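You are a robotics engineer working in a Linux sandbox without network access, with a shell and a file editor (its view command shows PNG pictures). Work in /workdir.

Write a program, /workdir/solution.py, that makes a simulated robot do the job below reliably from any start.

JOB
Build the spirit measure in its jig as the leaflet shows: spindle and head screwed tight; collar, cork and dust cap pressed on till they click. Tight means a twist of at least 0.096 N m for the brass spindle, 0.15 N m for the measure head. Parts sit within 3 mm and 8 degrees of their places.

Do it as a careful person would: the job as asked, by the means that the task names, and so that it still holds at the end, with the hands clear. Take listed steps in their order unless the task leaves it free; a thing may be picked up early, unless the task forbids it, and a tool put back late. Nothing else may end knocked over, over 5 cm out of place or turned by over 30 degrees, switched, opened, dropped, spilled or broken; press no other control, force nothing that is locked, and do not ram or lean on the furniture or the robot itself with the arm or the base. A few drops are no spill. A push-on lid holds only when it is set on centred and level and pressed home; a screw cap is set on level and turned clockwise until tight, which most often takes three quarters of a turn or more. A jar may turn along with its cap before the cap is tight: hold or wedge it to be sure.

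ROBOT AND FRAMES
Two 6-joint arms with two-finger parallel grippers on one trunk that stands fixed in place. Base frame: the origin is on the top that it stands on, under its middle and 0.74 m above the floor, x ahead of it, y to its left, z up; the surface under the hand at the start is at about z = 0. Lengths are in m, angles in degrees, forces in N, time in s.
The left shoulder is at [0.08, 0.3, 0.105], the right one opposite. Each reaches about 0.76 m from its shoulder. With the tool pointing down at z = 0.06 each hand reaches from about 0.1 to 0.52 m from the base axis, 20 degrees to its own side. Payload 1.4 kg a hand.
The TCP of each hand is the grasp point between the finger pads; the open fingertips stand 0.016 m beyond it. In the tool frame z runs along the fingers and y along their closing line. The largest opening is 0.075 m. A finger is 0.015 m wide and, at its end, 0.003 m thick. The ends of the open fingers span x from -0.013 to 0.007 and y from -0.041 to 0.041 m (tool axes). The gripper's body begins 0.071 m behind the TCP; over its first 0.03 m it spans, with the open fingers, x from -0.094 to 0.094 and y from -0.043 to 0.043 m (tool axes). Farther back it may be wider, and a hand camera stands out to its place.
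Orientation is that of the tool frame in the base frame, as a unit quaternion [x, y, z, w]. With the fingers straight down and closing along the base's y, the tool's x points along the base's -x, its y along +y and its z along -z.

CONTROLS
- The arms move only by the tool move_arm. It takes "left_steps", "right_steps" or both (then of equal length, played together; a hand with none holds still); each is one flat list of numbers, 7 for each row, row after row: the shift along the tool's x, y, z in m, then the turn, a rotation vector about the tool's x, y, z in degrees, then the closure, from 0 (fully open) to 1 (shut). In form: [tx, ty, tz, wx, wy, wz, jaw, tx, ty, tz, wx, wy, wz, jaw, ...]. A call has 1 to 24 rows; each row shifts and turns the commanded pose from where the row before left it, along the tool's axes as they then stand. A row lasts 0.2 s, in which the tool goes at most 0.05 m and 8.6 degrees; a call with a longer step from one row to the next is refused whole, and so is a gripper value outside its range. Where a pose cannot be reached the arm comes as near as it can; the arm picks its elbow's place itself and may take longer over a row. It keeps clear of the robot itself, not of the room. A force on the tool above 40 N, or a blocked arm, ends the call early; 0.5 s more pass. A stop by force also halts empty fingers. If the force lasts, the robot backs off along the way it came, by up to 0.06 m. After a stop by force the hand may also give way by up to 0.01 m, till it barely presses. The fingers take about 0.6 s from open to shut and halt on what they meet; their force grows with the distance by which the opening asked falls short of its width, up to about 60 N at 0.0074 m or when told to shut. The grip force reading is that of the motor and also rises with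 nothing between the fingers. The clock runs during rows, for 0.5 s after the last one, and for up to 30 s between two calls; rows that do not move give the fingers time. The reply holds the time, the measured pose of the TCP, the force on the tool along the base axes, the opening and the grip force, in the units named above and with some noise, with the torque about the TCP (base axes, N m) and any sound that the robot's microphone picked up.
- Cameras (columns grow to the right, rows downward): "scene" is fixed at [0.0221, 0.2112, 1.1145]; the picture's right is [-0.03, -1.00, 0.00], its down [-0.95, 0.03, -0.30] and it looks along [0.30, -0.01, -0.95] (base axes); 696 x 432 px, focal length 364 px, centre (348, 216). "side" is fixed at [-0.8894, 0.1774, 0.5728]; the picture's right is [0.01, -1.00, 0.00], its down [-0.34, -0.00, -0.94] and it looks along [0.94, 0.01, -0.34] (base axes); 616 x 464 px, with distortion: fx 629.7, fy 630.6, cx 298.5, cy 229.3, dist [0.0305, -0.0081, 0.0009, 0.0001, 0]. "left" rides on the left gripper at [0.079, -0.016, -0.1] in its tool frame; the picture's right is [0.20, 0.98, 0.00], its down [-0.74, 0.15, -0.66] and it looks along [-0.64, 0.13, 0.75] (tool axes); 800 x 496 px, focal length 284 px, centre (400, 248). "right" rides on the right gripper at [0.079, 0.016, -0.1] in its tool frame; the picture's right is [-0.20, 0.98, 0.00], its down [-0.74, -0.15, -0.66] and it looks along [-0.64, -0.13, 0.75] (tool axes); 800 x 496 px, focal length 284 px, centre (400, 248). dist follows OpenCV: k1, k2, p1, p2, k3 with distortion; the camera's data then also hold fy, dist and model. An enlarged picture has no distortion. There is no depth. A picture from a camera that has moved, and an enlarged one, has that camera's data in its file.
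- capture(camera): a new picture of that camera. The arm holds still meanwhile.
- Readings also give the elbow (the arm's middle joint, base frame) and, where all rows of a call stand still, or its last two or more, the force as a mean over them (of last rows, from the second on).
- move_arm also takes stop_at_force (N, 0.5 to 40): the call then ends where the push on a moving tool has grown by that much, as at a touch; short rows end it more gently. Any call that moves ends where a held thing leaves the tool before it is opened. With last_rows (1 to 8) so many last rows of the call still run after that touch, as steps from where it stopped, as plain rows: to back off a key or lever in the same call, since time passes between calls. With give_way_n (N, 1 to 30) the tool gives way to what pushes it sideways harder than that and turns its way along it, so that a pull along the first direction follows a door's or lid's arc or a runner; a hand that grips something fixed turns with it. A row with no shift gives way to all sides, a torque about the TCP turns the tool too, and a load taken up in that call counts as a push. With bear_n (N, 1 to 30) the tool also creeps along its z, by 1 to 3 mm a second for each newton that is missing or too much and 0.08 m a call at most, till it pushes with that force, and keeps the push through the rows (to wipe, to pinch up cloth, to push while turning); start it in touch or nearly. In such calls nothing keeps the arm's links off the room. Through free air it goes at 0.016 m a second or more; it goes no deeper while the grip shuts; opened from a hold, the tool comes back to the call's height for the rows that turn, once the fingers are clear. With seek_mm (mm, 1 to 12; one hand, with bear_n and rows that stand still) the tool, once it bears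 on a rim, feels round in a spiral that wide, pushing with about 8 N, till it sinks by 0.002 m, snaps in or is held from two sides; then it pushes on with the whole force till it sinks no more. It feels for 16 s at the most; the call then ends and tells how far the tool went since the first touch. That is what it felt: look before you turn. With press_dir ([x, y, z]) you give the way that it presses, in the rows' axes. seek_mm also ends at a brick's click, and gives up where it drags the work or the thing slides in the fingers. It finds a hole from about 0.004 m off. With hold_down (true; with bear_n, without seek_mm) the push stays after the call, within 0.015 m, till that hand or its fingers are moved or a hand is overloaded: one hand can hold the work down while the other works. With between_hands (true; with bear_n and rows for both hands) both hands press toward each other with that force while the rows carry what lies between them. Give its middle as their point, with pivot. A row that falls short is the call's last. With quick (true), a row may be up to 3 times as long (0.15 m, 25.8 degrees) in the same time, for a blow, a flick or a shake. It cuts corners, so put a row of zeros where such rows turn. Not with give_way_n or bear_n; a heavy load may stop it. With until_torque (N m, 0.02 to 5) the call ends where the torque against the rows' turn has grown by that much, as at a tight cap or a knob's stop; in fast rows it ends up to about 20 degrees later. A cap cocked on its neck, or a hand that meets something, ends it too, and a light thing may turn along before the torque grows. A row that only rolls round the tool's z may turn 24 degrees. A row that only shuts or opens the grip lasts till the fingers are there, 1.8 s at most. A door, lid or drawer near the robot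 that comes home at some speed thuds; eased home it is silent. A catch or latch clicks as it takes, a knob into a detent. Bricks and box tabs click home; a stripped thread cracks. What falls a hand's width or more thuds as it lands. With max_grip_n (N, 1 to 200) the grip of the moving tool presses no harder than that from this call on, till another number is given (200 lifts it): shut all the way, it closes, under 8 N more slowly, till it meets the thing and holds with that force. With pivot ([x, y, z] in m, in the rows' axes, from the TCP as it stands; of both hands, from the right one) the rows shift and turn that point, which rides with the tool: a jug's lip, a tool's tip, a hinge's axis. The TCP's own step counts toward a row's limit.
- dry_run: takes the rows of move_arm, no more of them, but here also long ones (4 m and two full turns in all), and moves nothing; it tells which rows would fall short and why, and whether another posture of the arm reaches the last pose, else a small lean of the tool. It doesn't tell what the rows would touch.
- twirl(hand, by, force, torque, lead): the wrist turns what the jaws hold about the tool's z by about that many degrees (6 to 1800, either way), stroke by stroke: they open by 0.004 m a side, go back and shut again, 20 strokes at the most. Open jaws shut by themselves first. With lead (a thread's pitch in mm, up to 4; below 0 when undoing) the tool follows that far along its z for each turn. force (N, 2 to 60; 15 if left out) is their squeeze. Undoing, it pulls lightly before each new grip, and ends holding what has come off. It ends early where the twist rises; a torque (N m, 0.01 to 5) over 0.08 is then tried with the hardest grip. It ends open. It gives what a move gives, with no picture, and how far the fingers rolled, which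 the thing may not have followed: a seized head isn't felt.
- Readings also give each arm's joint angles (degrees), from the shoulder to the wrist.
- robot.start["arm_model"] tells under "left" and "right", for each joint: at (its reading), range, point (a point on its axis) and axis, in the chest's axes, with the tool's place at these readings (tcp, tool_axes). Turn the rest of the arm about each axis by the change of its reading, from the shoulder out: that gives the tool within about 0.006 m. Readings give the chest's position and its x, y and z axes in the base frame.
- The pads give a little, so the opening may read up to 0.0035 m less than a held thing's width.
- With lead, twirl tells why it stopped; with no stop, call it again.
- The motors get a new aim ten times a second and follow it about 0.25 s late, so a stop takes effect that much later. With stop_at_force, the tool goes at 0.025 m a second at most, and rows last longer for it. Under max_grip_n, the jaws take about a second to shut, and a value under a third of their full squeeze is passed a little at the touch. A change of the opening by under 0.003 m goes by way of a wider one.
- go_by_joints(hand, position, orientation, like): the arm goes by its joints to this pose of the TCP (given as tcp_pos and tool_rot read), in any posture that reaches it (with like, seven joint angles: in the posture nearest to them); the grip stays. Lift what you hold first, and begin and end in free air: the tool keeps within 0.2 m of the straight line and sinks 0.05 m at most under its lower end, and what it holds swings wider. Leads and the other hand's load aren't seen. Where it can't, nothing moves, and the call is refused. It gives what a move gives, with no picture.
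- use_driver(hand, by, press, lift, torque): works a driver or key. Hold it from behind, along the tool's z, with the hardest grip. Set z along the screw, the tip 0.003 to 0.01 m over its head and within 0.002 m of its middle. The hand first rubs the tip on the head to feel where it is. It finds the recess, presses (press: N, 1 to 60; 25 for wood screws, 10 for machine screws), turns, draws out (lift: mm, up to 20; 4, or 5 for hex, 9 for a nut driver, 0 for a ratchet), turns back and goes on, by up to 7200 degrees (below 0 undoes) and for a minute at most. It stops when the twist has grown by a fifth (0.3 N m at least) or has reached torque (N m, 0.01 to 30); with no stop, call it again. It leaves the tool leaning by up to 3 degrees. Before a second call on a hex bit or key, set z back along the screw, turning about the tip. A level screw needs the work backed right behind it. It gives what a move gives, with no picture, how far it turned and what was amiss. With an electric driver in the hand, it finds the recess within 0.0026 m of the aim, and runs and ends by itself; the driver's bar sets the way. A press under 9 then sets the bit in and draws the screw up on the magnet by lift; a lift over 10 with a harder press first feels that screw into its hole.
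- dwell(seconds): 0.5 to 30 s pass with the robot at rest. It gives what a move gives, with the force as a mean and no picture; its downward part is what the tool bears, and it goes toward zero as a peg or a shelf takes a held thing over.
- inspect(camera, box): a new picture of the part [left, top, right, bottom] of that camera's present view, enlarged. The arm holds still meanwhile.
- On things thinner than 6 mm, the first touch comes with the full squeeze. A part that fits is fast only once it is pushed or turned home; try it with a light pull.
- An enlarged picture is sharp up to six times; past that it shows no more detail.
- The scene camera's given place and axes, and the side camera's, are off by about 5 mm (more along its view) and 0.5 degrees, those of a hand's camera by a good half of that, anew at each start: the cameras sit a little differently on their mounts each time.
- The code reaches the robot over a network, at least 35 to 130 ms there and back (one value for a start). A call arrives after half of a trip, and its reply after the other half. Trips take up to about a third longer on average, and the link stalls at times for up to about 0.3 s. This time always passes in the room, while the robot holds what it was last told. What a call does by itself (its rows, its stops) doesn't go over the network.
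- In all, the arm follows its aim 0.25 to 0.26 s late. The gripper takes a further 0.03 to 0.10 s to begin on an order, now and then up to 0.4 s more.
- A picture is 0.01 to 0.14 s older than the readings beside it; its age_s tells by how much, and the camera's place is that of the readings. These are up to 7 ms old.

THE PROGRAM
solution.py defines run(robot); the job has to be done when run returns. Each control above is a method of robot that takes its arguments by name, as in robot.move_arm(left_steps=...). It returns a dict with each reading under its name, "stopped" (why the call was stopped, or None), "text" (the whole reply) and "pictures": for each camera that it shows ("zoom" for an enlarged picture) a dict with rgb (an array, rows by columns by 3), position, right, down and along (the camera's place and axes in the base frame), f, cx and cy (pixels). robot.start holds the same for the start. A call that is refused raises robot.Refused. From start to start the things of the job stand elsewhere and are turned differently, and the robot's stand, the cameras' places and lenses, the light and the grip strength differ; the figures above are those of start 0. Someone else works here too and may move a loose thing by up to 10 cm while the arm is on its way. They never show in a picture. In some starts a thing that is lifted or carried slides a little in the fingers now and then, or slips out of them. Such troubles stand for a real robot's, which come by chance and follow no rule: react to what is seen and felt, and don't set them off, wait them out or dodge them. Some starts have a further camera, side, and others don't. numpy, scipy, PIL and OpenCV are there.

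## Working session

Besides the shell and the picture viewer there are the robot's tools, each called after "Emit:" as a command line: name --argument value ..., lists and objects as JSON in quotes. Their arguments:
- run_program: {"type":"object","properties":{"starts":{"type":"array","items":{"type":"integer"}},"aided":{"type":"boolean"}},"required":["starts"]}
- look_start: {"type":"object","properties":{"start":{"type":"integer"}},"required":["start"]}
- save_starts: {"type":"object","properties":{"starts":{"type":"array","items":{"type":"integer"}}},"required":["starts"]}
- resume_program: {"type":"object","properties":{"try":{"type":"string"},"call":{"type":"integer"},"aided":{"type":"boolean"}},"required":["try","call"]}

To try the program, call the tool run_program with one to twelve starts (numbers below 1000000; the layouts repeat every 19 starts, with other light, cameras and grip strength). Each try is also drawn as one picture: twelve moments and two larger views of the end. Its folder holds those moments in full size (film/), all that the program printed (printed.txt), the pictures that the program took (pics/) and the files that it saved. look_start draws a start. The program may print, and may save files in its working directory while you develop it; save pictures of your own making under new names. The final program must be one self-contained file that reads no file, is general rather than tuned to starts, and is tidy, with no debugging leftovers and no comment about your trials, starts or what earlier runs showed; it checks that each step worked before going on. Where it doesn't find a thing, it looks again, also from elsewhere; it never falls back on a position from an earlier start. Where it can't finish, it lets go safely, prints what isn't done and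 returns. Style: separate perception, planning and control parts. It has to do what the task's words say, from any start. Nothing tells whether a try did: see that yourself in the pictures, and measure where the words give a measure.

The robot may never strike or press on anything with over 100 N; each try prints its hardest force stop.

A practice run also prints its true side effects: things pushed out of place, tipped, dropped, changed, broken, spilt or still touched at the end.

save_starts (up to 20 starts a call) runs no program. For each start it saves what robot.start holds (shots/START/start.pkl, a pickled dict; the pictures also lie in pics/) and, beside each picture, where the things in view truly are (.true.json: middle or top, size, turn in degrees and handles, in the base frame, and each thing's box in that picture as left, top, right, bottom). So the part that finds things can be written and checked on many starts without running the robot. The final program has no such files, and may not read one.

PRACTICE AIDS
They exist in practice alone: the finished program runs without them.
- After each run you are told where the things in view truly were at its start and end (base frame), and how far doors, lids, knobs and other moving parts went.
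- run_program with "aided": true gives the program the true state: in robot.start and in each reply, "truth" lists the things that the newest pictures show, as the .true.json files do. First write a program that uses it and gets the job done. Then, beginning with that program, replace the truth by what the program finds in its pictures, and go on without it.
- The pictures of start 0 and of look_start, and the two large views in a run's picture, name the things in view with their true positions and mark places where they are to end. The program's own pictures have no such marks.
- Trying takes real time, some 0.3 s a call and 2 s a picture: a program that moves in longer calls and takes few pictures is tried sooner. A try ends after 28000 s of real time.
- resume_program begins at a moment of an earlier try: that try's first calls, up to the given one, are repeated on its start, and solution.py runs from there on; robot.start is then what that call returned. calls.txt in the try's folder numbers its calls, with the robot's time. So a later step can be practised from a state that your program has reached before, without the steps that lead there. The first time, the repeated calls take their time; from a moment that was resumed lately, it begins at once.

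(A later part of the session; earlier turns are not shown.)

Emit:
run_program --starts '[13,9,10,4,1,7,2,11]' --aided true

```text
start 13: the program ran to its end; ended at 801 s after 482 calls; force stops 0; side effects: sm rest is still touched; sm disc is still touched; picture: runs/013_start13/film.png
truly, at the start (base frame, m): push bar middle [0.244, -0.285, 0.025], turned -122.0 degrees; return spring middle [0.155, -0.127, 0.009], turned 85.0 degrees; chrome housing middle [0.406, 0.29, 0.011], turned 128.0 degrees; red seal middle [0.404, 0.034, 0.015], turned -87.0 degrees; sight tube middle [0.134, -0.029, 0.017], turned -5.0 degrees; green seal middle [0.401, 0.108, 0.015], turned -87.0 degrees; brass spindle middle [0.414, -0.19, 0.027], turned 172.0 degrees; measure head middle [0.262, -0.404, 0.031], turned 43.0 degrees; copper collar middle [0.393, -0.374, 0.006], turned -120.0 degrees; tapered cork middle [0.424, -0.284, 0.014], turned -25.0 degrees; dust cap middle [0.159, -0.21, 0.007], turned -159.0 degrees; seal rest middle [0.403, 0.071, 0.006], turned -87.0 degrees; leaflet middle [0.603, -0.136, 0.133], turned -101.0 degrees
truly, at the end (base frame, m): push bar middle [0.315, -0.149, 0.045], turned -90.0 degrees; return spring middle [0.315, -0.149, 0.043], turned 68.0 degrees; chrome housing middle [0.315, -0.15, 0.062], turned 73.0 degrees; red seal middle [0.315, -0.149, 0.062], turned -100.0 degrees; sight tube middle [0.315, -0.15, 0.082], turned -51.0 degrees; green seal middle [0.402, 0.105, 0.015], turned -91.0 degrees; brass spindle middle [0.315, -0.149, 0.087], turned -86.0 degrees; measure head middle [0.262, -0.404, 0.031], turned 43.0 degrees; copper collar middle [0.393, -0.374, 0.006], turned -120.0 degrees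; tapered cork middle [0.424, -0.284, 0.014], turned -25.0 degrees; dust cap middle [0.159, -0.21, 0.007], turned -159.0 degrees; seal rest middle [0.4, 0.067, 0.006], turned -95.0 degrees; leaflet middle [0.603, -0.136, 0.133], turned -101.0 degrees
FAILED the right hand cannot reach that far

start 9: the program ran to its end; ended at 995 s after 539 calls; force stops 0; side effects: none; picture: runs/013_start9/film.png
truly, at the start (base frame, m): push bar middle [0.292, 0.036, 0.025], turned 155.0 degrees; return spring middle [0.1, -0.091, 0.009], turned 29.0 degrees; chrome housing middle [0.234, -0.181, 0.011], turned 32.0 degrees; red seal middle [0.189, 0.126, 0.015], turned -48.0 degrees; sight tube middle [0.479, -0.231, 0.017], turned 166.0 degrees; green seal middle [0.14, 0.181, 0.015], turned -48.0 degrees; brass spindle middle [0.363, 0.075, 0.027], turned -115.0 degrees; measure head middle [0.399, -0.2, 0.031], turned -101.0 degrees; copper collar middle [0.422, -0.046, 0.006], turned -148.0 degrees; tapered cork middle [0.244, -0.27, 0.014], turned 56.0 degrees; dust cap middle [0.33, -0.364, 0.007], turned 57.0 degrees; seal rest middle [0.165, 0.154, 0.006], turned -48.0 degrees; leaflet middle [0.5, 0.176, 0.133], turned -44.0 degrees
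truly, at the end (base frame, m): push bar middle [0.302, -0.069, 0.05], turned -163.0 degrees; return spring middle [0.302, -0.069, 0.048], turned 77.0 degrees; chrome housing middle [0.298, -0.069, 0.067], turned 106.0 degrees; red seal middle [0.298, -0.069, 0.067], turned -13.0 degrees; sight tube middle [0.293, -0.068, 0.085], turned -93.0 degrees; green seal middle [0.288, -0.068, 0.104], turned -6.0 degrees; brass spindle middle [0.292, -0.068, 0.091], turned 31.0 degrees; measure head middle [0.281, -0.067, 0.138], turned 71.0 degrees; copper collar middle [0.422, -0.046, 0.006], turned -148.0 degrees; tapered cork middle [0.244, -0.27, 0.014], turned 56.0 degrees; dust cap middle [0.33, -0.364, 0.007], turned 57.0 degrees; seal rest middle [0.163, 0.152, 0.006], turned -50.0 degrees; leaflet middle [0.5, 0.176, 0.133], turned -44.0 degrees
FAILED the right hand lost its part

start 10: the program ran to its end; ended at 1020 s after 580 calls; force stops 0; side effects: none; picture: runs/013_start10/film.png
truly, at the start (base frame, m): push bar middle [0.218, -0.357, 0.025], turned -73.0 degrees; return spring middle [0.404, 0.162, 0.009], turned -85.0 degrees; chrome housing middle [0.21, 0.226, 0.011], turned -29.0 degrees; red seal middle [0.346, 0.093, 0.015], turned -88.0 degrees; sight tube middle [0.464, -0.295, 0.017], turned 138.0 degrees; green seal middle [0.343, 0.167, 0.015], turned -88.0 degrees; brass spindle middle [0.401, -0.033, 0.027], turned -157.0 degrees; measure head middle [0.147, -0.149, 0.031], turned 172.0 degrees; copper collar middle [0.352, -0.261, 0.006], turned 18.0 degrees; tapered cork middle [0.386, -0.406, 0.014], turned 23.0 degrees; dust cap middle [0.242, -0.234, 0.007], turned 70.0 degrees; seal rest middle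 [0.345, 0.13, 0.006], turned -88.0 degrees; leaflet middle [0.625, -0.06, 0.133], turned -89.0 degrees
truly, at the end (base frame, m): push bar middle [0.313, -0.144, 0.048], turned -24.0 degrees; return spring middle [0.313, -0.145, 0.047], turned -74.0 degrees; chrome housing middle [0.312, -0.14, 0.065], turned -12.0 degrees; red seal middle [0.312, -0.14, 0.065], turned -47.0 degrees; sight tube middle [0.311, -0.136, 0.084], turned -132.0 degrees; green seal middle [0.309, -0.13, 0.102], turned -51.0 degrees; brass spindle middle [0.311, -0.134, 0.089], turned -10.0 degrees; measure head middle [0.307, -0.121, 0.136], turned -42.0 degrees; copper collar middle [0.352, -0.261, 0.006], turned 18.0 degrees; tapered cork middle [0.386, -0.406, 0.014], turned 23.0 degrees; dust cap middle [0.242, -0.234, 0.007], turned 70.0 degrees
FAILED the right hand lost its part

start 4: the program ran to its end; ended at 616 s after 383 calls; force stops 0; side effects: none; picture: runs/013_start4/film.png
truly, at the start (base frame, m): push bar middle [0.432, 0.032, 0.025], turned -139.0 degrees; return spring middle [0.204, -0.044, 0.009], turned -30.0 degrees; chrome housing middle [0.261, 0.321, 0.011], turned -65.0 degrees; red seal middle [0.266, 0.13, 0.015], turned -98.0 degrees; sight tube middle [0.244, -0.356, 0.017], turned 100.0 degrees; green seal middle [0.276, 0.204, 0.015], turned -98.0 degrees; brass spindle middle [0.259, -0.169, 0.027], turned -167.0 degrees; measure head middle [0.35, -0.202, 0.031], turned 87.0 degrees; copper collar middle [0.394, -0.098, 0.006], turned 32.0 degrees; tapered cork middle [0.297, -0.314, 0.014], turned 86.0 degrees; dust cap middle [0.249, -0.063, 0.007], turned -151.0 degrees; seal rest middle [0.271, 0.167,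 0.006], turned -98.0 degrees; leaflet middle [0.6, 0.031, 0.133], turned -92.0 degrees
truly, at the end (base frame, m): push bar middle [0.387, -0.037, 0.028], turned -71.0 degrees; return spring middle [0.386, -0.038, 0.028], turned -106.0 degrees; chrome housing middle [0.403, -0.028, 0.025], turned -57.0 degrees; red seal middle [0.266, 0.13, 0.015], turned -98.0 degrees; sight tube middle [0.244, -0.356, 0.017], turned 100.0 degrees; green seal middle [0.276, 0.204, 0.015], turned -98.0 degrees; brass spindle middle [0.422, -0.016, 0.018], turned -149.0 degrees; measure head middle [0.35, -0.202, 0.031], turned 87.0 degrees; copper collar middle [0.396, -0.1, 0.006], turned 30.0 degrees; tapered cork middle [0.297, -0.314, 0.014], turned 86.0 degrees; dust cap middle [0.249, -0.063, 0.007], turned -151.0 degrees; seal rest middle [0.271, 0.167, 0.006], turned -98.0 degrees
FAILED the right hand lost its part

start 1: the program ran to its end; ended at 212 s after 149 calls; force stops 0; side effects: sm bowl is still touched; picture: runs/013_start1/film.png
truly, at the start (base frame, m): push bar middle [0.231, -0.237, 0.025], turned -164.0 degrees; return spring middle [0.312, -0.096, 0.009], turned -126.0 degrees; chrome housing middle [0.018, -0.11, 0.011], turned 126.0 degrees; red seal middle [0.174, -0.118, 0.015], turned -49.0 degrees; sight tube middle [0.435, -0.152, 0.017], turned -29.0 degrees; green seal middle [0.126, -0.062, 0.015], turned -49.0 degrees; brass spindle middle [0.259, -0.32, 0.027], turned -30.0 degrees; measure head middle [0.525, -0.161, 0.031], turned -56.0 degrees; copper collar middle [0.511, -0.337, 0.006], turned -67.0 degrees; tapered cork middle [0.26, -0.148, 0.014], turned 105.0 degrees; dust cap middle [0.295,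 -0.288, 0.007], turned 56.0 degrees; leaflet middle [0.6, -0.015, 0.133], turned -43.0 degrees; seal rest middle [0.15, -0.09, 0.006], turned -49.0 degrees
truly, at the end (base frame, m): push bar middle [0.364, -0.202, 0.045], turned 135.0 degrees; return spring middle [0.365, -0.203, 0.043], turned -148.0 degrees; chrome housing middle [0.019, -0.112, 0.059], turned 126.0 degrees; red seal middle [0.174, -0.118, 0.015], turned -49.0 degrees; sight tube middle [0.435, -0.152, 0.017], turned -29.0 degrees; green seal middle [0.126, -0.062, 0.015], turned -49.0 degrees; brass spindle middle [0.259, -0.32, 0.027], turned -30.0 degrees; measure head middle [0.525, -0.161, 0.031], turned -56.0 degrees; copper collar middle [0.511, -0.337, 0.006], turned -67.0 degrees; tapered cork middle [0.26, -0.148, 0.014], turned 105.0 degrees; dust cap middle [0.295, -0.288, 0.007], turned 56.0 degrees; seal rest middle [0.15, -0.09, 0.006], turned -49.0 degrees
FAILED the right hand has no free way

start 7: the program ran to its end; ended at 943 s after 531 calls; force stops 0; side effects: none; picture: runs/013_start7/film.png
truly, at the start (base frame, m): push bar middle [0.394, -0.005, 0.025], turned -74.0 degrees; return spring middle [0.251, -0.292, 0.009], turned 91.0 degrees; chrome housing middle [0.155, 0.009, 0.011], turned -24.0 degrees; red seal middle [0.255, 0.054, 0.015], turned -38.0 degrees; sight tube middle [0.464, -0.562, 0.017], turned -146.0 degrees; green seal middle [0.197, 0.099, 0.015], turned -38.0 degrees; brass spindle middle [0.256, -0.2, 0.027], turned -169.0 degrees; measure head middle [0.47, -0.287, 0.031], turned 164.0 degrees; copper collar middle [0.255, -0.377, 0.006], turned -26.0 degrees; tapered cork middle [0.471, -0.039, 0.014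], turned 0.0 degrees; dust cap middle [0.63, -0.406, 0.007], turned -85.0 degrees; seal rest middle [0.226, 0.077, 0.006], turned -38.0 degrees; leaflet middle [0.553, 0.125, 0.133], turned -51.0 degrees
truly, at the end (base frame, m): push bar middle [0.325, -0.288, 0.023], turned 27.0 degrees; return spring middle [0.326, -0.289, 0.022], turned -153.0 degrees; chrome housing middle [0.317, -0.271, 0.023], turned 27.0 degrees; red seal middle [0.317, -0.271, 0.022], turned 28.0 degrees; sight tube middle [0.308, -0.253, 0.022], turned 32.0 degrees; green seal middle [0.299, -0.236, 0.021], turned 30.0 degrees; brass spindle middle [0.306, -0.25, 0.022], turned 28.0 degrees; measure head middle [0.284, -0.206, 0.021], turned 29.0 degrees; copper collar middle [0.255, -0.377, 0.006], turned -26.0 degrees; tapered cork middle [0.471, -0.039, 0.014], turned 0.0 degrees; dust cap middle [0.63, -0.406, 0.007], turned -85.0 degrees; leaflet middle [0.553, 0.125, 0.133], turned -51.0 degrees; seal rest middle [0.229, 0.076, 0.006], turned -38.0 degrees
FAILED the right hand has no free way

start 2: the program ran to its end; ended at 946 s after 653 calls; force stops 0; side effects: sm disc is still touched; picture: runs/013_start2/film.png
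truly, at the start (base frame, m): push bar middle [0.325, -0.296, 0.025], turned -93.0 degrees; return spring middle [0.412, 0.124, 0.009], turned 101.0 degrees; chrome housing middle [0.056, -0.106, 0.011], turned -4.0 degrees; red seal middle [0.196, -0.023, 0.015], turned -71.0 degrees; sight tube middle [0.633, -0.203, 0.017], turned -8.0 degrees; green seal middle [0.171, 0.046, 0.015], turned -71.0 degrees; brass spindle middle [0.45, -0.068, 0.027], turned 78.0 degrees; measure head middle [0.487, -0.28, 0.031], turned -167.0 degrees; copper collar middle [0.572, -0.341, 0.006], turned -19.0 degrees; tapered cork middle [0.297, -0.197, 0.014], turned 101.0 degrees; dust cap middle [0.594, -0.408, 0.007], turned 126.0 degrees; seal rest middle [0.184, 0.011, 0.006], turned -71.0 degrees; leaflet middle [0.668, -0.014, 0.133], turned -48.0 degrees
truly, at the end (base frame, m): push bar middle [0.399, -0.166, 0.045], turned -45.0 degrees; return spring middle [0.399, -0.166, 0.043], turned 59.0 degrees; chrome housing middle [0.399, -0.166, 0.062], turned -141.0 degrees; red seal middle [0.401, -0.166, 0.062], turned -111.0 degrees; sight tube middle [0.399, -0.167, 0.082], turned 9.0 degrees; green seal middle [0.399, -0.17, 0.117], turned -124.0 degrees; brass spindle middle [0.399, -0.166, 0.087], turned 172.0 degrees; measure head middle [0.487, -0.28, 0.031], turned -167.0 degrees; copper collar middle [0.572, -0.341, 0.006], turned -19.0 degrees; tapered cork middle [0.297, -0.197, 0.014], turned 101.0 degrees; dust cap middle [0.594, -0.408, 0.007], turned 126.0 degrees; leaflet middle [0.668, -0.014, 0.133], turned -48.0 degrees; seal rest middle [0.183, 0.01, 0.006], turned -76.0 degrees
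FAILED the green seal does not go in

start 11: the program ran to its end; ended at 868 s after 467 calls; force stops 0; side effects: none; picture: runs/013_start11/film.png
truly, at the start (base frame, m): push bar middle [0.567, 0.282, 0.025], turned 108.0 degrees; return spring middle [0.51, 0.235, 0.009], turned 51.0 degrees; chrome housing middle [0.585, 0.535, 0.011], turned 68.0 degrees; red seal middle [0.477, 0.345, 0.015], turned -113.0 degrees; sight tube middle [0.344, 0.028, 0.017], turned -88.0 degrees; green seal middle [0.507, 0.413, 0.015], turned -113.0 degrees; brass spindle middle [0.306, 0.079, 0.027], turned 33.0 degrees; measure head middle [0.259, 0.272, 0.031], turned -36.0 degrees; copper collar middle [0.122, 0.085, 0.006], turned 95.0 degrees; tapered cork middle [0.495, 0.107, 0.014], turned 127.0 degrees; dust cap middle [0.553, 0.129, 0.007], turned -119.0 degrees; seal rest middle [0.492, 0.379, 0.006], turned -113.0 degrees; leaflet middle [0.613, -0.026, 0.133], turned -139.0 degrees
truly, at the end (base frame, m): push bar middle [0.397, 0.168, 0.047], turned 45.0 degrees; return spring middle [0.396, 0.168, 0.045], turned 38.0 degrees; chrome housing middle [0.394, 0.169, 0.064], turned 24.0 degrees; red seal middle [0.393, 0.17, 0.064], turned -140.0 degrees; sight tube middle [0.391, 0.171, 0.083], turned -65.0 degrees; green seal middle [0.388, 0.173, 0.102], turned -147.0 degrees; brass spindle middle [0.391, 0.172, 0.088], turned 145.0 degrees; measure head middle [0.384, 0.176, 0.137], turned 4.0 degrees; copper collar middle [0.122, 0.085, 0.006], turned 95.0 degrees; tapered cork middle [0.495, 0.107, 0.014], turned 127.0 degrees; dust cap middle [0.553, 0.129, 0.007], turned -119.0 degrees; seal rest middle [0.492,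 0.379, 0.006], turned -113.0 degrees; leaflet middle [0.613, -0.026, 0.133], turned -139.0 degrees
FAILED the measure head is not where it was seen
```

```bash
cd /workdir && sed -n '/===== brass spindle/,$p' runs/013_start13/notes.txt | grep -v 'check \|guide\|locate\|stack ' | cut -c1-200 | head -150
```

```text
  262 ===== brass spindle
  262 checkpoint brass spindle call 201
  273 grasp right 12.00 17.26
  278 reach [  1.72  -8.8  -54.72]
  281 reach [ 0.23  0.68 -0.07]
  284 shut brass spindle 10.90 23.20
[74]   286 held brass spindle 0.75 [ 6.34  0.01 38.52] [ 0.11  0.01 -0.1 ] [-12.2   -0.15]
  295 line [ 1.93 -0.85 -0.02] 0.67 over 4.57
  297 line [-2.77 -0.29  0.02] 0.84 over 4.42
  298 line [-0.71 -0.88 -0.  ] 0.64 over 4.47
  299 line [-0.6  -0.12  0.  ] 0.78 over 4.41
  300 dip h 67.98 off [-0.1  0.4] lean 1.51 w 10.90 [-4.9, -3.1, 0.5] [ 0.09  1.5  -0.35 -0.09  0.1   0.08]
  302 lean h 67.96 off [-0.26  0.31] lean 1.46 w 10.90 [-0.2, -1.1, 4.4] [ 0.06  1.05  0.55 -0.51  0.   -0.14]
  302 seen h 68.62 off [ 0.39 -1.92] lean 1.61 w 10.90 [-0.2, -1.1, 4.4] [-0.02  1.38  0.24 -0.55  0.05 -0.18]
  302 farther -0.51
  304 line [ 1.85  0.69 -1.11] 0.68 over 6.60
  305 line [-1.57 -0.48 -0.44] 0.82 over 5.94
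  306 line [-0.83 -0.43 -0.72] 0.57 over 6.22
  308 line [ 0.48  0.27 -0.  ] 0.75 over 4.27
  309 dip h 68.41 off [ 0.41 -0.27] lean 1.60 w 10.90 [-4.0, -1.8, 1.6] [ 0.01  1.55 -0.31 -0.08 -0.02  0.11]
  310 lean h 67.90 off [ 0.03 -0.37] lean 1.63 w 10.90 [0.4, -0.5, 2.9] [-0.02  0.94  0.56 -0.46  0.02 -0.16]
  310 seen h 68.39 off [-0.19 -1.91] lean 1.71 w 10.90 [0.4, -0.5, 2.9] [-0.12  1.28  0.2  -0.46  0.1  -0.25]
  310 farther -0.81
  312 line [ 1.4   0.97 -0.56] 0.59 over 6.05
  314 line [-1.67 -0.26 -0.01] 0.63 over 5.47
  315 line [-1.02 -0.99 -0.02] 0.61 over 5.33
  316 line [-0.52 -0.38 -0.01] 0.63 over 5.38
  318 line [ 2.24  0.26 -0.3 ] 0.62 over 5.78
  319 line [-1.73 -1.35 -0.57] 0.75 over 6.06
  320 line [-0.18  0.09 -0.22] 0.68 over 5.71
  322 dip h 66.86 off [-0.77  0.58] lean 1.59 w 11.00 [-4.6, -3.1, 0.2] [ 0.06  1.29 -0.37  0.3  -0.02  0.1 ]
  323 lean h 66.72 off [-1.09  0.99] lean 1.48 w 11.00 [1.6, 0.3, 4.8] [ 0.1   1.    0.59 -0.46  0.04 -0.06]
  323 seen h 66.75 off [-0.98  0.25] lean 1.67 w 11.00 [1.6, 0.3, 4.8] [-0.01  1.36  0.21 -0.44  0.09 -0.23]
  323 checkpoint brass spindle in call 242
  330 lag [-0.04 -0.27  0.16 -0.14 -0.27 -0.27] [-0.    0.03 -0.03  0.21  0.02  1.02]
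  330 stroke 0 twist -0.034 h 65.63 off [0.95 0.76] lean 0.33 w 11.00 [-5.0, -3.3, 0.2] [-0.04  1.84 -0.64  1.05  1.52  1.02]
[84]   338 seat brass spindle 0.79 [ 0.39 -0.57 65.68] [-0.2  -0.54]
  342 shut h 65.69 off [ 0.57 -1.02] lean 0.18 w 11.30 [-0.1, -1.4, -0.3] [ 0.24 -0.07 -0.07 -0.11  0.3   0.23]
  342    true brass spindle [0.066, 0.119] yaw 94.00 tilt 0 [0.315, -0.15]
  348 lag [ 0.07 -0.16  0.12 -0.39 -0.53  0.1 ] [-0.    0.03 -0.03  0.21  0.02  1.02]
  348 stroke 1 twist -0.010 h 64.91 off [-2.75  0.19] lean 0.69 w 11.20 [-6.0, -3.9, 1.0] [ 0.14  1.95 -0.68  0.95  1.25  1.37]
[86]   356 seat brass spindle 0.80 [ 0.46 -0.57 65.29] [-0.42 -0.64]
  358 shut h 65.29 off [ 0.74 -1.29] lean 0.08 w 11.10 [1.1, 0.7, 0.5] [ 0.21 -0.42 -0.01 -0.15  0.37  0.28]
  358    true brass spindle [0.065, 0.119] yaw -86.00 tilt 1 [0.314, -0.15]
  365 lag [ 0.17  0.   -0.16 -0.04 -0.39  0.38] [-0.    0.03 -0.03  0.22  0.03  1.02]
  365 stroke 2 twist 0.029 h 64.06 off [-2.73  0.13] lean 0.48 w 11.10 [-6.1, -2.2, 0.3] [ 0.22  2.11 -0.97  1.28  1.41  1.65]
[88]   372 seat brass spindle 0.81 [ 0.36 -0.49 64.68] [-0.03 -0.54]
  375 shut h 64.68 off [ 0.14 -0.24] lean 0.11 w 11.30 [1.9, -0.3, -0.5] [ 0.37 -0.11 -0.34 -0.08  0.38  0.34]
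  375    true brass spindle [0.065, 0.118] yaw 94.00 tilt 1 [0.314, -0.15]
  382 lag [ 0.12 -0.05 -0.09 -0.08 -0.45  0.07] [-0.    0.03 -0.03  0.21  0.03  1.02]
  382 stroke 3 twist 0.003 h 63.47 off [-2.49 -0.19] lean 0.51 w 11.20 [-5.9, -3.5, -0.1] [ 0.18  2.05 -0.9   1.2   1.33  1.33]
[90]   389 seat brass spindle 0.79 [ 0.34 -0.31 64.3 ] [-0.26 -0.45]
  392 shut h 64.30 off [ 0.41 -0.71] lean 0.13 w 11.00 [1.2, -0.3, -0.1] [ 0.27 -0.38 -0.14 -0.17  0.51  0.51]
  392    true brass spindle [0.064, 0.118] yaw -86.00 tilt 1 [0.314, -0.151]
  398 lag [ 0.06  0.   -0.2   0.03 -0.61  0.32] [-0.    0.03 -0.04  0.22  0.03  1.02]
  398 stroke 4 twist 0.028 h 62.93 off [-2.82 -0.16] lean 0.66 w 11.00 [-7.5, -3.0, -0.2] [ 0.12  2.11 -1.    1.29  1.17  1.56]
[92]   406 seat brass spindle 0.79 [ 0.31 -0.28 63.83] [-0.2  -0.45]
  409 shut h 63.83 off [ 0.2  -0.34] lean 0.34 w 11.20 [0.7, 0.8, 0.3] [ 0.48  0.03 -0.38 -0.09  0.37  0.55]
  409    true brass spindle [0.064, 0.117] yaw 95.00 tilt 1 [0.313, -0.151]
  415 lag [ 0.16 -0.13  0.02 -0.08 -0.44  0.35] [-0.    0.03 -0.04  0.22  0.03  1.02]
  415 stroke 5 twist 0.017 h 62.77 off [-2.53 -0.6 ] lean 0.52 w 11.20 [-6.6, -3.7, 0.2] [ 0.23  1.98 -0.78  1.15  1.34  1.58]
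[94]   423 seat brass spindle 0.81 [ 0.17 -0.03 63.12] [-0.08 -0.31]
  426 shut h 63.14 off [ 1.11 -1.95] lean 0.43 w 11.00 [2.7, 1.2, 0.3] [ 0.5  -0.35 -0.19  0.15  0.63  0.62]
  426    true brass spindle [0.063, 0.116] yaw -85.00 tilt 0 [0.315, -0.15]
  432 lag [ 0.   -0.13  0.03 -0.09 -1.06  0.3 ] [-0.    0.04 -0.04  0.22  0.03  1.02]
  432 stroke 6 twist 0.011 h 62.11 off [-3.89 -1.4 ] lean 1.09 w 11.00 [-5.6, -3.7, 1.8] [ 0.08  1.98 -0.77  1.19  0.72  1.52]
[96]   440 seat brass spindle 0.77 [ 0.2  -0.13 62.72] [ 0.   -0.34]
  443 shut h 62.72 off [ 0.28 -0.5 ] lean 0.16 w 10.80 [1.7, 0.6, 0.5] [ 0.45 -0.24 -0.58  0.33  0.51  0.35]
  443    true brass spindle [0.063, 0.116] yaw 95.00 tilt 1 [0.314, -0.151]
  449 lag [ 0.2  -0.15 -0.01  0.02 -0.44  0.38] [-0.    0.03 -0.04  0.22  0.03  1.02]
  449 stroke 7 twist 0.022 h 61.39 off [-2.51 -0.9 ] lean 0.49 w 10.90 [-5.2, -2.5, 0.6] [ 0.27  1.95 -0.82  1.36  1.36  1.58]
[98]   457 seat brass spindle 0.83 [ 0.32 -0.28 62.19] [-0.2  -0.53]
  459 shut h 62.19 off [ 0.37 -0.64] lean 0.05 w 11.20 [0.3, 0.7, -0.2] [ 0.36 -0.3  -0.45  0.23  0.45  0.52]
  459    true brass spindle [0.062, 0.116] yaw -85.00 tilt 1 [0.314, -0.151]
  466 lag [ 0.05 -0.17 -0.   -0.03 -0.45  0.15] [-0.    0.04 -0.04  0.22  0.03  1.02]
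  466 stroke 8 twist 0.003 h 60.83 off [-2.06 -0.65] lean 0.51 w 11.20 [-5.4, -3.3, 0.7] [ 0.13  1.93 -0.8   1.36  1.31  1.34]
[100]   474 seat brass spindle 0.81 [ 0.36 -0.26 61.76] [-0.42 -0.48]
  476 shut h 61.77 off [ 1.1  -1.95] lean 0.35 w 11.10 [-2.0, -0.6, -0.4] [ 0.18 -0.41 -0.41  0.55  0.41 -0.  ]
  476    true brass spindle [0.062, 0.115] yaw 95.00 tilt 0 [0.315, -0.15]
  482 lag [ 0.12 -0.58  0.45 -0.46 -0.61  0.23] [-0.    0.03 -0.03  0.22  0.03  1.02]
  482 stroke 9 twist -0.021 h 60.40 off [-2.75 -0.94] lean 0.87 w 11.10 [-6.3, -2.9, 0.8] [ 0.17  1.53 -0.35  1.05  1.2   1.44]
[102]   490 seat brass spindle 0.81 [ 0.46 -0.34 61.33] [-0.53 -0.73]
  493 shut h 61.34 off [ 0.89 -1.58] lean 0.10 w 11.00 [2.0, 0.6, -1.0] [ 0.41 -0.44 -0.44  0.48  0.46  0.4 ]
  493    true brass spindle [0.061, 0.114] yaw -85.00 tilt 0 [0.315, -0.151]
  499 lag [ 0.07 -0.53  0.42 -0.39 -0.76  0.45] [-0.    0.04 -0.04  0.22  0.03  1.02]
  499 stroke 10 twist -0.010 h 60.09 off [-3.03 -1.11] lean 0.97 w 11.10 [-6.8, -2.3, 1.4] [ 0.15  1.58 -0.38  1.21  1.    1.64]
[104]   507 seat brass spindle 0.81 [ 0.44 -0.4  60.85] [-0.5  -0.62]
  510 shut h 60.85 off [ 0.23 -0.41] lean 0.15 w 11.20 [-0.8, -0.4, -0.5] [ 0.4  -0.59 -0.21  0.09  0.44  0.49]
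  510    true brass spindle [0.061, 0.114] yaw 96.00 tilt 1 [0.314, -0.15]
  516 lag [ 0.02 -0.41  0.18  0.01 -0.35  1.21] [-0.    0.03 -0.04  0.22  0.03  1.02]
  516 stroke 11 twist 0.068 h 59.15 off [-1.46 -0.35] lean 0.59 w 11.20 [-5.9, -2.6, 1.4] [ 0.09  1.7  -0.62  1.6   1.43  2.39]
[106]   524 seat brass spindle 0.79 [ 0.29 -0.4  60.05] [ 0.08 -0.41]
  526 shut h 60.05 off [ 0.76 -1.34] lean 0.03 w 11.30 [0.2, 0.1, -0.6] [ 0.3  -0.59 -0.31  0.34  0.47  0.39]
  526    true brass spindle [0.06, 0.114] yaw -72.00 tilt 0 [0.315, -0.151]
  533 lag [ 0.11 -0.84  0.22 -0.13 -0.41  0.82] [-0.    0.04 -0.04  0.22  0.03  1.02]
  533 stroke 12 twist 0.022 h 56.43 off [-2.26 -0.24] lean 1.00 w 11.20 [-6.7, -4.4, 0.4] [ 0.18  1.27 -0.59  1.51  1.36  2.  ]
[108]   540 seat brass spindle 0.81 [ 0.25 -0.37 59.95] [ 0.24 -0.24]
  544 shut h 59.96 off [ 1.08 -1.89] lean 0.09 w 10.90 [1.8, 0.5, -1.2] [ 0.23 -0.66 -0.04  0.22  0.03  0.49]
  544    true brass spindle [0.06, 0.114] yaw -78.00 tilt 0 [0.316, -0.15]
  551 lag [ 0.1  -1.03  0.45 -0.31 -0.42  0.97] [-0.    0.03 -0.03  0.21  0.03  1.02]
  551 stroke 13 twist 0.026 h 56.45 off [-2.24 -0.36] lean 1.15 w 10.80 [-5.5, -3.2, 0.0] [ 0.16  1.08 -0.35  1.31  1.38  2.15]
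[110]   558 seat brass spindle 0.82 [ 0.14  0.03 60.12] [-0.09  0.03]
  562 shut h 60.13 off [ 0.88 -1.53] lean 0.20 w 11.00 [-1.5, -1.9, -0.2] [ 0.14 -0.67 -0.04  0.09  0.03  0.39]
  562    true brass spindle [0.06, 0.114] yaw -78.00 tilt 0 [0.315, -0.15]
  568 lag [ 0.07 -0.99  0.42 -0.35 -0.53  0.53] [-0.    0.02 -0.03  0.21  0.03  1.02]
  568 stroke 14 twist -0.001 h 56.60 off [-2.45 -0.49] lean 1.15 w 11.00 [-4.3, -3.5, -0.5] [ 0.11  1.12 -0.39  1.18  1.28  1.71]
[112]   576 seat brass spindle 0.81 [ 0.24  0.06 60.3 ] [-0.44 -0.16]
  580 shut h 60.32 off [ 1.3  -2.31] lean 0.32 w 11.10 [-1.2, -1.1, -0.6] [ 0.19 -0.46 -0.05  0.3   0.04  0.38]
  580    true brass spindle [0.06, 0.114] yaw -78.00 tilt 1 [0.316, -0.15]
  586 lag [-0.12 -0.93  0.43 -0.28 -0.63  0.7 ] [-0.    0.03 -0.03  0.21  0.03  1.02]
  586 stroke 15 twist 0.011 h 57.12 off [-1.94 -0.55] lean 1.11 w 11.00 [-5.4, -3.4, 0.4] [-0.07  1.19 -0.38  1.28  1.18  1.88]
[114]   594 seat brass spindle 0.79 [ 0.21 -0.05 60.15] [-0.12  0.07]
  598 shut h 60.14 off [ 1.07 -1.88] lean 0.20 w 10.70 [-0.6, -2.3, 0.4] [ 0.09 -0.69  0.    0.17  0.07  0.4 ]
  598    true brass spindle [0.06, 0.114] yaw -78.00 tilt 1 [0.316, -0.15]
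  604 lag [-0.15 -1.15  0.7  -0.53 -0.7   0.59] [-0.    0.02 -0.03  0.21  0.03  1.02]
  604 stroke 16 twist -0.011 h 57.09 off [-1.88 -0.75] lean 1.29 w 10.70 [-6.5, -4.3, -0.1] [-0.1   0.97 -0.1   1.04  1.11  1.77]
[116]   612 seat brass spindle 0.80 [ 0.3  -0.16 60.2 ] [-0.25 -0.05]
  616 shut h 60.19 off [ 0.33 -0.59] lean 0.58 w 11.00 [0.1, -2.1, -0.1] [ 0.2  -0.72  0.03 -0.06  0.23  0.46]
  616    true brass spindle [0.06, 0.114] yaw -78.00 tilt 0 [0.314, -0.15]
  622 lag [-0.21 -1.07  0.52 -0.46 -0.86  0.32] [-0.    0.03 -0.03  0.21  0.03  1.02]
  622 stroke 17 twist -0.026 h 56.74 off [-2.08 -0.48] lean 1.36 w 10.90 [-6.2, -4.5, -0.1] [-0.16  1.04 -0.28  1.15  0.93  1.5 ]
[118]   630 seat brass spindle 0.81 [ 0.33 -0.13 60.17] [-0.52 -0.14]
  634 shut h 60.17 off [ 1.14 -1.99] lean 0.00 w 11.00 [-1.5, -2.9, 1.5] [ 0.05 -0.53  0.02  0.18  0.06  0.4 ]
  634    true brass spindle [0.06, 0.114] yaw -79.00 tilt 1 [0.316, -0.149]
[120]   645 seat brass spindle 0.85 [ 0.32 -0.12 60.06] [-0.47 -0.1 ]
  649 shut h 60.04 off [ 0.68 -1.21] lean 0.84 w 11.20 [-2.1, -2.8, 0.1] [ 0.1  -0.74 -0.03  0.07  0.01  0.43]
  649    true brass spindle [0.06, 0.114] yaw -79.00 tilt 1 [0.315, -0.149]
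  652 lag [-0.02 -0.69  0.49  0.   -0.26  1.13] [-0.03 -0.01  0.02 -0.11  0.16  0.96]
  652 over 30 twist 0.084 h 58.91 off [-0.19 -3.06] lean 0.46 w 11.10 [4.4, 2.2, 6.9] [-0.54 -0.85  2.   -1.47  1.31  2.26]
[122]   665 seat brass spindle 0.82 [ 0.31 -0.15 60.14] [-0.47 -0.08]
  668 shut h 60.12 off [ 0.67 -1.18] lean 0.71 w 11.00 [-3.0, -3.4, -0.5] [ 0.02 -0.83  0.01  0.06  0.1   0.43]
  668    true brass spindle [0.06, 0.114] yaw -79.00 tilt 0 [0.315, -0.149]
  671 lag [-0.06 -0.79  0.72 -0.79 -0.47  1.31] [-0.03 -0.01  0.01 -0.1   0.15  0.96]
  671 over 45 twist 0.099 h 59.52 off [-2.1  -1.16] lean 1.00 w 11.00 [2.3, 1.7, 6.3] [-0.57 -0.6   1.88 -2.33  1.04  2.53]
[124]   684 seat brass spindle 0.79 [ 0.33 -0.15 60.05] [-0.36 -0.06]
  687 shut h 60.02 off [ 0.67 -1.17] lean 0.92 w 10.40 [-3.3, -3.4, 0.4] [ 0.03 -0.86 -0.01  0.13  0.1   0.48]
  687    true brass spindle [0.06, 0.114] yaw -86.00 tilt 1 [0.315, -0.149]
  690 lag [-0.15 -0.91  0.76 -0.59 -0.4   1.71] [-0.03 -0.01  0.01 -0.11  0.16  0.96]
  690 over 60 twist 0.134 h 58.98 off [-1.05 -2.03] lean 0.89 w 10.40 [2.3, 1.3, 7.4] [-0.67 -0.98  2.18 -2.1   1.12  2.98]
[126]   704 seat brass spindle 0.72 [-0.06 -0.24 60.17] [-0.66  0.67]
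  704    true brass spindle [0.06, 0.113] yaw -86.00 tilt 0 [0.315, -0.15]
  704 ===== red seal
  704 checkpoint red seal call 408
  704 grasp right 10.00 44.15
  708 SHORT [-0.34 -3.15  5.13 -2.35  0.09 -0.46]
  708 reach [  4.69  -8.76 -42.  ]
  711 SHORT [-0.32 -1.99  3.27 -0.99  0.04  0.31]
  711 reach [-7.   -1.43  1.97]
  712 SHORT [-0.28 -2.1   3.38 -0.95  0.03 -0.35]
  712 reach [-6.65 -2.04  2.08]
```

View /workdir/runs/013_start9/film.png

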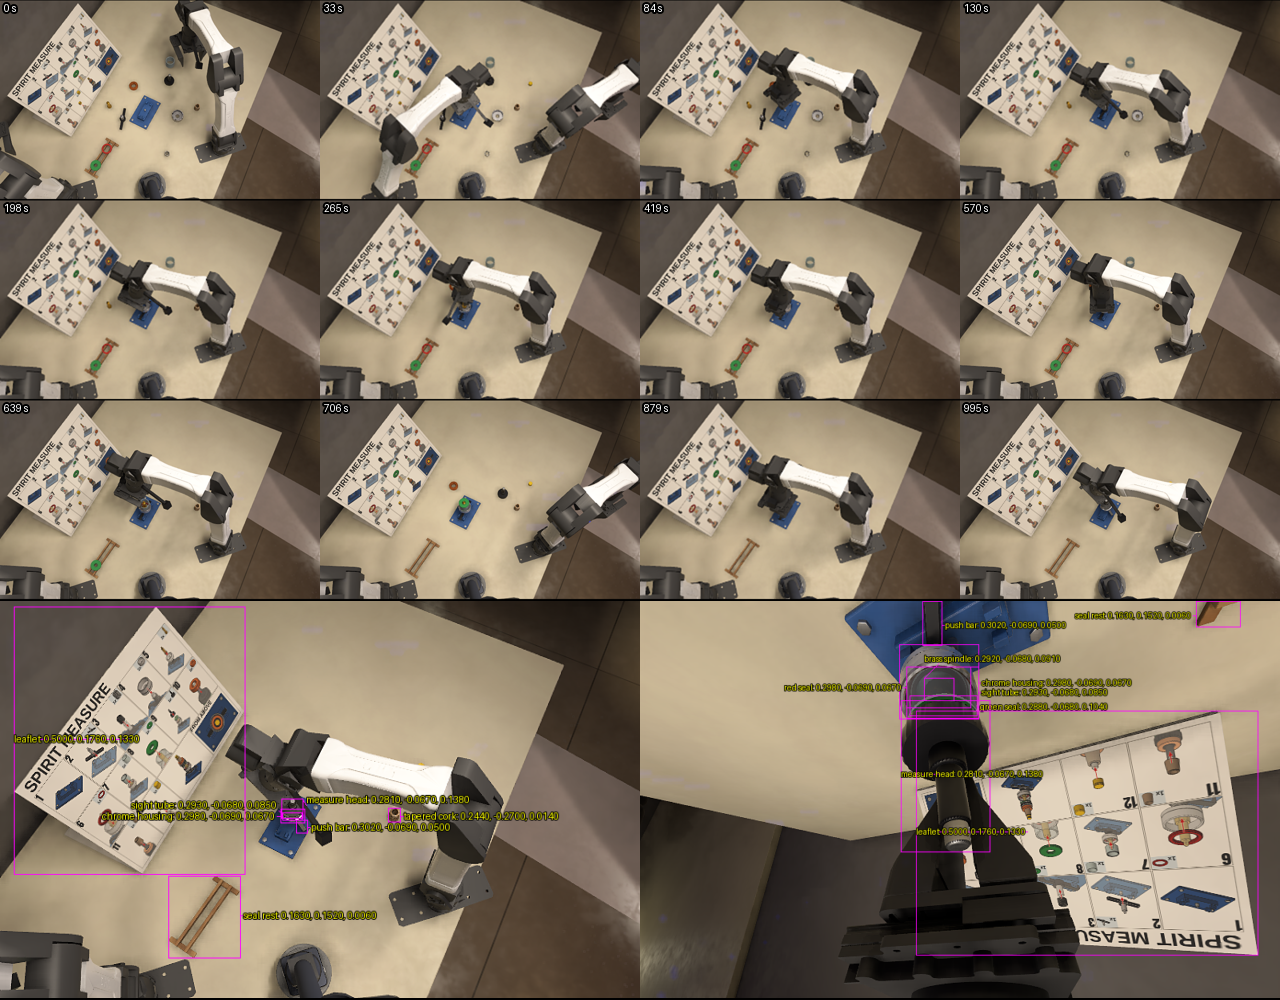

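```bash
cd /workdir && for s in 9 10; do echo; echo START $s; sed -n '/===== measure head/,$p' runs/013_start$s/notes.txt | grep -v 'check \|guide\|locate\|stack \|line\|reach' | awk '/ lag /{l=$0; sub(/.*lag/,"",l); sub(/\].*/,"]",l); next} /stroke|over/{sub(/w .*/,""); printf "%s lag%s\n",$0,l; next} /seat/{sub(/.*seat measure head/,""); s=$0; next} /shut h/{next} /true/{sub(/.*head/,""); print "        seat" s " TRUE" $0; next} {print}' | cut -c1-170; done
```

```text
START 9
  678 ===== measure head
  678 checkpoint measure head call 364
  691 grasp right 12.00 16.44
  696 FAILURE measure head the measure head is not where it was seen
  696   at [ 0.4 -0.2  0.1] opening 0.06
  700 checkpoint trouble call 370
[126]   700 wide
[127]   706 scene
        seat TRUE [0.0, 0.062] yaw -105.00 tilt 0 [0.323, -0.235]
  706 ===== measure head
  706 checkpoint measure head call 382
  706 grasp right 12.00 13.88
  720 shut measure head 43.50 16.00
[131]   723 held measure head 0.70 [ 3.04 -0.01 18.28] [-0.04 -0.01 -0.16] [-12.35   0.53]
  741 dip h 108.39 off [0.3  0.55] lean 1.65 w 43.50 [-3.2, -2.0, 0.1] [-0.12  0.87 -0.34  0.11  0.04  0.04]
  741 checkpoint measure head in call 399
  748 stroke 0 twist -0.105 h 107.63 off [ 0.35 -1.47] lean 1.09  lag [-0.34 -0.58  0.67 -0.91 -0.82 -0.46]
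        seat 0.75 [ -0.09  -0.44 107.81] [-1.21 -0.1 ] TRUE [0.107, 0.17] yaw -164.00 tilt 1 [0.295, -0.059]
  766 stroke 1 twist -0.062 h 106.10 off [-1.08  1.99] lean 1.09  lag [-0.18 -0.46  0.36 -0.79 -0.64 -0.23]
        seat 0.75 [ -0.07  -0.41 107.24] [-0.96 -0.14] TRUE [0.106, 0.169] yaw 16.00 tilt 1 [0.295, -0.059]
  783 stroke 2 twist -0.074 h 105.79 off [-0.96  2.4 ] lean 1.15  lag [-0.17 -0.5   0.41 -0.96 -0.59 -0.26]
        seat 0.72 [ -0.17  -0.47 106.92] [-0.55 -0.16] TRUE [0.106, 0.168] yaw -164.00 tilt 0 [0.294, -0.06]
  800 stroke 3 twist -0.068 h 105.50 off [-1.52  2.06] lean 0.99  lag [-0.16 -0.22  0.12 -0.64 -0.75 -0.57]
        seat 0.75 [ -0.1   -0.45 106.32] [-0.65 -0.21] TRUE [0.106, 0.168] yaw 16.00 tilt 0 [0.294, -0.06]
  817 stroke 4 twist -0.045 h 104.79 off [-1.07  2.38] lean 0.88  lag [-0.22 -0.03 -0.14 -0.44 -0.7  -0.52]
        seat 0.72 [ -0.21  -0.5  105.96] [-0.14 -0.24] TRUE [0.105, 0.168] yaw -165.00 tilt 1 [0.295, -0.059]
  835 stroke 5 twist 0.016 h 104.61 off [-1.44  2.84] lean 1.25  lag [-0.31 -0.16  0.04 -0.55 -0.97  0.51]
        seat 0.74 [ -0.2   -0.46 105.48] [ 0.05 -0.33] TRUE [0.104, 0.167] yaw 16.00 tilt 1 [0.295, -0.059]
  852 stroke 6 twist 0.023 h 98.22 off [0.84 2.8 ] lean 1.71  lag [-0.49 -1.01 -0.28 -0.19 -0.59  0.63]
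        seat 0.71 [ -0.18  -0.19 105.26] [ 0.17 -0.17] TRUE [0.104, 0.167] yaw 9.00 tilt 1 [0.295, -0.059]
  870 stroke 7 twist 0.076 h 98.04 off [-1.97  3.  ] lean 1.75  lag [-0.36 -0.59 -0.73  0.28 -1.19  0.91]
        seat 0.69 [ -0.19   0.15 105.12] [0.21 0.03] TRUE [0.104, 0.167] yaw 9.00 tilt 1 [0.295, -0.058]
  888   call 457 move_arm stopped in row 2 (right hand): the held thing left the tool; the commanded pose  []
  889 FAILURE measure head the right hand lost its part
  889   at [ 0.3  -0.08  0.12] opening 0.00
  893 checkpoint trouble call 460
[150]   893 wide
[151]   900 scene
        seat 0.69 [ -0.19   0.15 105.12] [0.21 0.03] TRUE [0.101, 0.173] yaw 9.00 tilt 10 [0.303, -0.043]
  900 ===== measure head
  900 checkpoint measure head call 473
  900 grasp right 18.00 61.60
  921 shut measure head 43.00 16.00
[155]   923 held measure head 0.58 [ 4.48 -0.27 20.02] [ 0.24 -0.27 -0.22] [-19.04  -0.07]
  947 dip h 111.57 off [1.64 0.38] lean 0.83 w 43.00 [-5.5, -3.3, -0.9] [ 0.08  1.34 -0.33  0.03  0.16  0.11]
  948 lean h 111.59 off [1.75 0.06] lean 0.92 w 43.00 [-0.4, -1.1, 4.0] [-0.    1.18  0.8   0.48  0.57  0.07]
  948 seen h 111.94 off [2.03 1.24] lean 0.78 w 43.00 [-0.4, -1.1, 4.0] [0.08 0.89 1.12 0.39 0.58 0.15]
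  948 farther -1.68
  968 dip h 112.42 off [ 2.04 -0.09] lean 0.73 w 43.00 [-4.7, -3.1, -0.2] [-0.01  1.49 -0.33  0.01  0.11  0.01]
  969 lean h 112.37 off [1.37 0.2 ] lean 0.80 w 43.00 [-0.3, 0.1, 4.9] [-0.18  1.17  0.81  0.48  0.63  0.04]
  969 seen h 112.94 off [2.01 0.35] lean 1.13 w 43.00 [-0.3, 0.1, 4.9] [-0.05  0.85  1.22  0.36  0.65  0.16]
  969 farther -0.10
[165]   971 held measure head 0.72 [ 6.05 -0.08 20.11] [1.21 0.11 0.66] [-25.22  -0.56]
  990 dip h 106.60 off [-0.63 -0.12] lean 1.33 w 42.60 [-2.1, -2.1, -1.6] [ 0.08  0.5  -0.38  0.01 -0.    0.16]
  990 checkpoint measure head in call 537
  994   call 538 move_arm stopped in row 16 (right hand): the held thing left the tool; the commanded pose []
  995 FAILURE measure head the right hand lost its part

START 10
  749 ===== measure head
  749 checkpoint measure head call 421
  749 grasp right 12.00 30.05
  762 shut measure head 42.80 16.60
[144]   765 held measure head 0.65 [ 1.96 -0.22 17.82] [ 0.37 -0.22 -0.3 ] [-11.12  -0.01]
  779 dip h 109.93 off [0.42 0.16] lean 1.59 w 42.80 [-2.1, -0.8, 1.7] [-0.    0.73 -0.3   0.19 -0.03 -0.37]
  779 seen h 110.20 off [1.27 0.68] lean 1.48 w 42.80 [-2.1, -0.8, 1.7] [ 0.3   0.5  -0.06  0.18  0.03 -0.11]
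  779 checkpoint measure head in call 439
  786 stroke 0 twist -0.021 h 107.54 off [ 1.52 -2.49] lean 1.03  lag [-0.02 -0.37 -0.01 -0.42 -0.6  -0.08]
        seat 0.72 [  0.03  -0.9  107.79] [ 0.37 -0.51] TRUE [0.107, 0.169] yaw 81.00 tilt 0 [0.314, -0.15]
  805 stroke 1 twist -0.039 h 106.48 off [-2.34  1.41] lean 0.92  lag [-0.12 -0.19  0.08 -0.64 -0.55 -0.28]
        seat 0.77 [ -0.05  -1.03 107.12] [-0.75 -0.92] TRUE [0.106, 0.169] yaw -99.00 tilt 1 [0.316, -0.15]
  823 stroke 2 twist -0.056 h 105.89 off [-2.79  2.09] lean 1.29  lag [-0.22 -0.36  0.26 -1.01 -0.78 -0.41]
        seat 0.80 [ -0.03  -0.98 106.62] [-0.77 -0.98] TRUE [0.106, 0.168] yaw 80.00 tilt 0 [0.315, -0.15]
  842 stroke 3 twist -0.063 h 105.21 off [-1.6   1.57] lean 0.95  lag [-0.24 -0.31  0.2  -0.75 -0.54 -0.62]
        seat 0.76 [  0.02  -1.   106.09] [-0.37 -0.75] TRUE [0.105, 0.168] yaw -100.00 tilt 1 [0.316, -0.15]
  859 stroke 4 twist -0.068 h 105.23 off [-2.57  2.25] lean 1.40  lag [-0.36 -0.4   0.39 -1.16 -0.9  -0.52]
        seat 0.73 [ -0.03  -0.97 105.7 ] [ 0.28 -0.54] TRUE [0.105, 0.167] yaw 79.00 tilt 0 [0.314, -0.15]
  879 stroke 5 twist 0.016 h 104.40 off [-1.06  3.1 ] lean 1.24  lag [-0.67 -0.25  0.12 -0.72 -0.83  0.43]
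        seat 0.75 [ -0.05  -1.   105.31] [ 0.1  -0.52] TRUE [0.104, 0.167] yaw -99.00 tilt 1 [0.316, -0.15]
  897 stroke 6 twist -0.011 h 100.64 off [-1.84  2.46] lean 1.75  lag [-0.76 -0.61 -0.23 -0.38 -1.26 -0.01]
        seat 0.70 [  0.06  -0.83 105.11] [ 0.34 -0.43] TRUE [0.104, 0.167] yaw -108.00 tilt 1 [0.314, -0.15]
  914   call 494 move_arm stopped in row 19 (right hand): the held thing left the tool; the commanded pose []
  915 FAILURE measure head the right hand lost its part
  915   at [ 0.32 -0.15  0.12] opening 0.01
  919 checkpoint trouble call 497
[162]   919 wide
[163]   924 scene
        seat 0.70 [  0.06  -0.83 105.11] [ 0.34 -0.43] TRUE [0.105, 0.167] yaw -107.00 tilt 0 [0.315, -0.15]
  924 ===== measure head
  924 checkpoint measure head call 508
  924 grasp right 12.00 30.47
  941 shut measure head 42.80 16.10
[167]   944 held measure head 0.63 [ 1.97  0.01 18.14] [ 0.12  0.01 -0.19] [-10.49   0.35]
  967 dip h 114.98 off [-0.73  0.78] lean 1.19 w 42.70 [-6.7, -5.2, 0.4] [-0.09  1.54  0.05 -0.12  0.04 -0.2 ]
  968 lean h 115.18 off [-1.12  0.65] lean 1.11 w 42.70 [-1.9, -1.2, 3.1] [ 0.02  1.07  0.65 -0.03 -0.45 -0.23]
  968 seen h 115.16 off [0.98 1.17] lean 0.91 w 42.70 [-1.9, -1.2, 3.1] [ 0.36  0.85  0.88 -0.06 -0.43  0.11]
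  968 farther 2.86
  982 dip h 113.87 off [0.56 0.35] lean 0.61 w 42.70 [-5.1, -3.9, 1.1] [ 0.12  1.61 -0.28  0.08  0.09 -0.14]
  984 lean h 113.84 off [0.1  0.32] lean 0.54 w 42.70 [-1.3, -0.2, 2.6] [-0.04  1.07  0.62  0.27 -0.58 -0.21]
  984 seen h 114.50 off [2.89 0.47] lean 0.96 w 42.70 [-1.3, -0.2, 2.6] [ 0.29  0.89  0.86  0.19 -0.53  0.07]
  984 farther 1.98
 1002 dip h 106.78 off [-1.69 -0.08] lean 1.70 w 42.70 [-1.9, -1.3, -1.9] [-0.07  0.3  -0.44  0.1   0.07 -0.24]
 1002 checkpoint measure head in call 564
 1009   call 566 move_arm stopped in row 2 (right hand): the held thing left the tool; the commanded pose  []
 1010 FAILURE measure head the right hand lost its part
 1010   at [ 0.32 -0.16  0.12] opening 0.00
 1014 checkpoint trouble call 569
[179]  1014 wide
[180]  1019 scene
        seat 0.70 [  0.06  -0.83 105.11] [ 0.34 -0.43] TRUE [0.098, 0.174] yaw -42.00 tilt 15 [0.307, -0.121]
```

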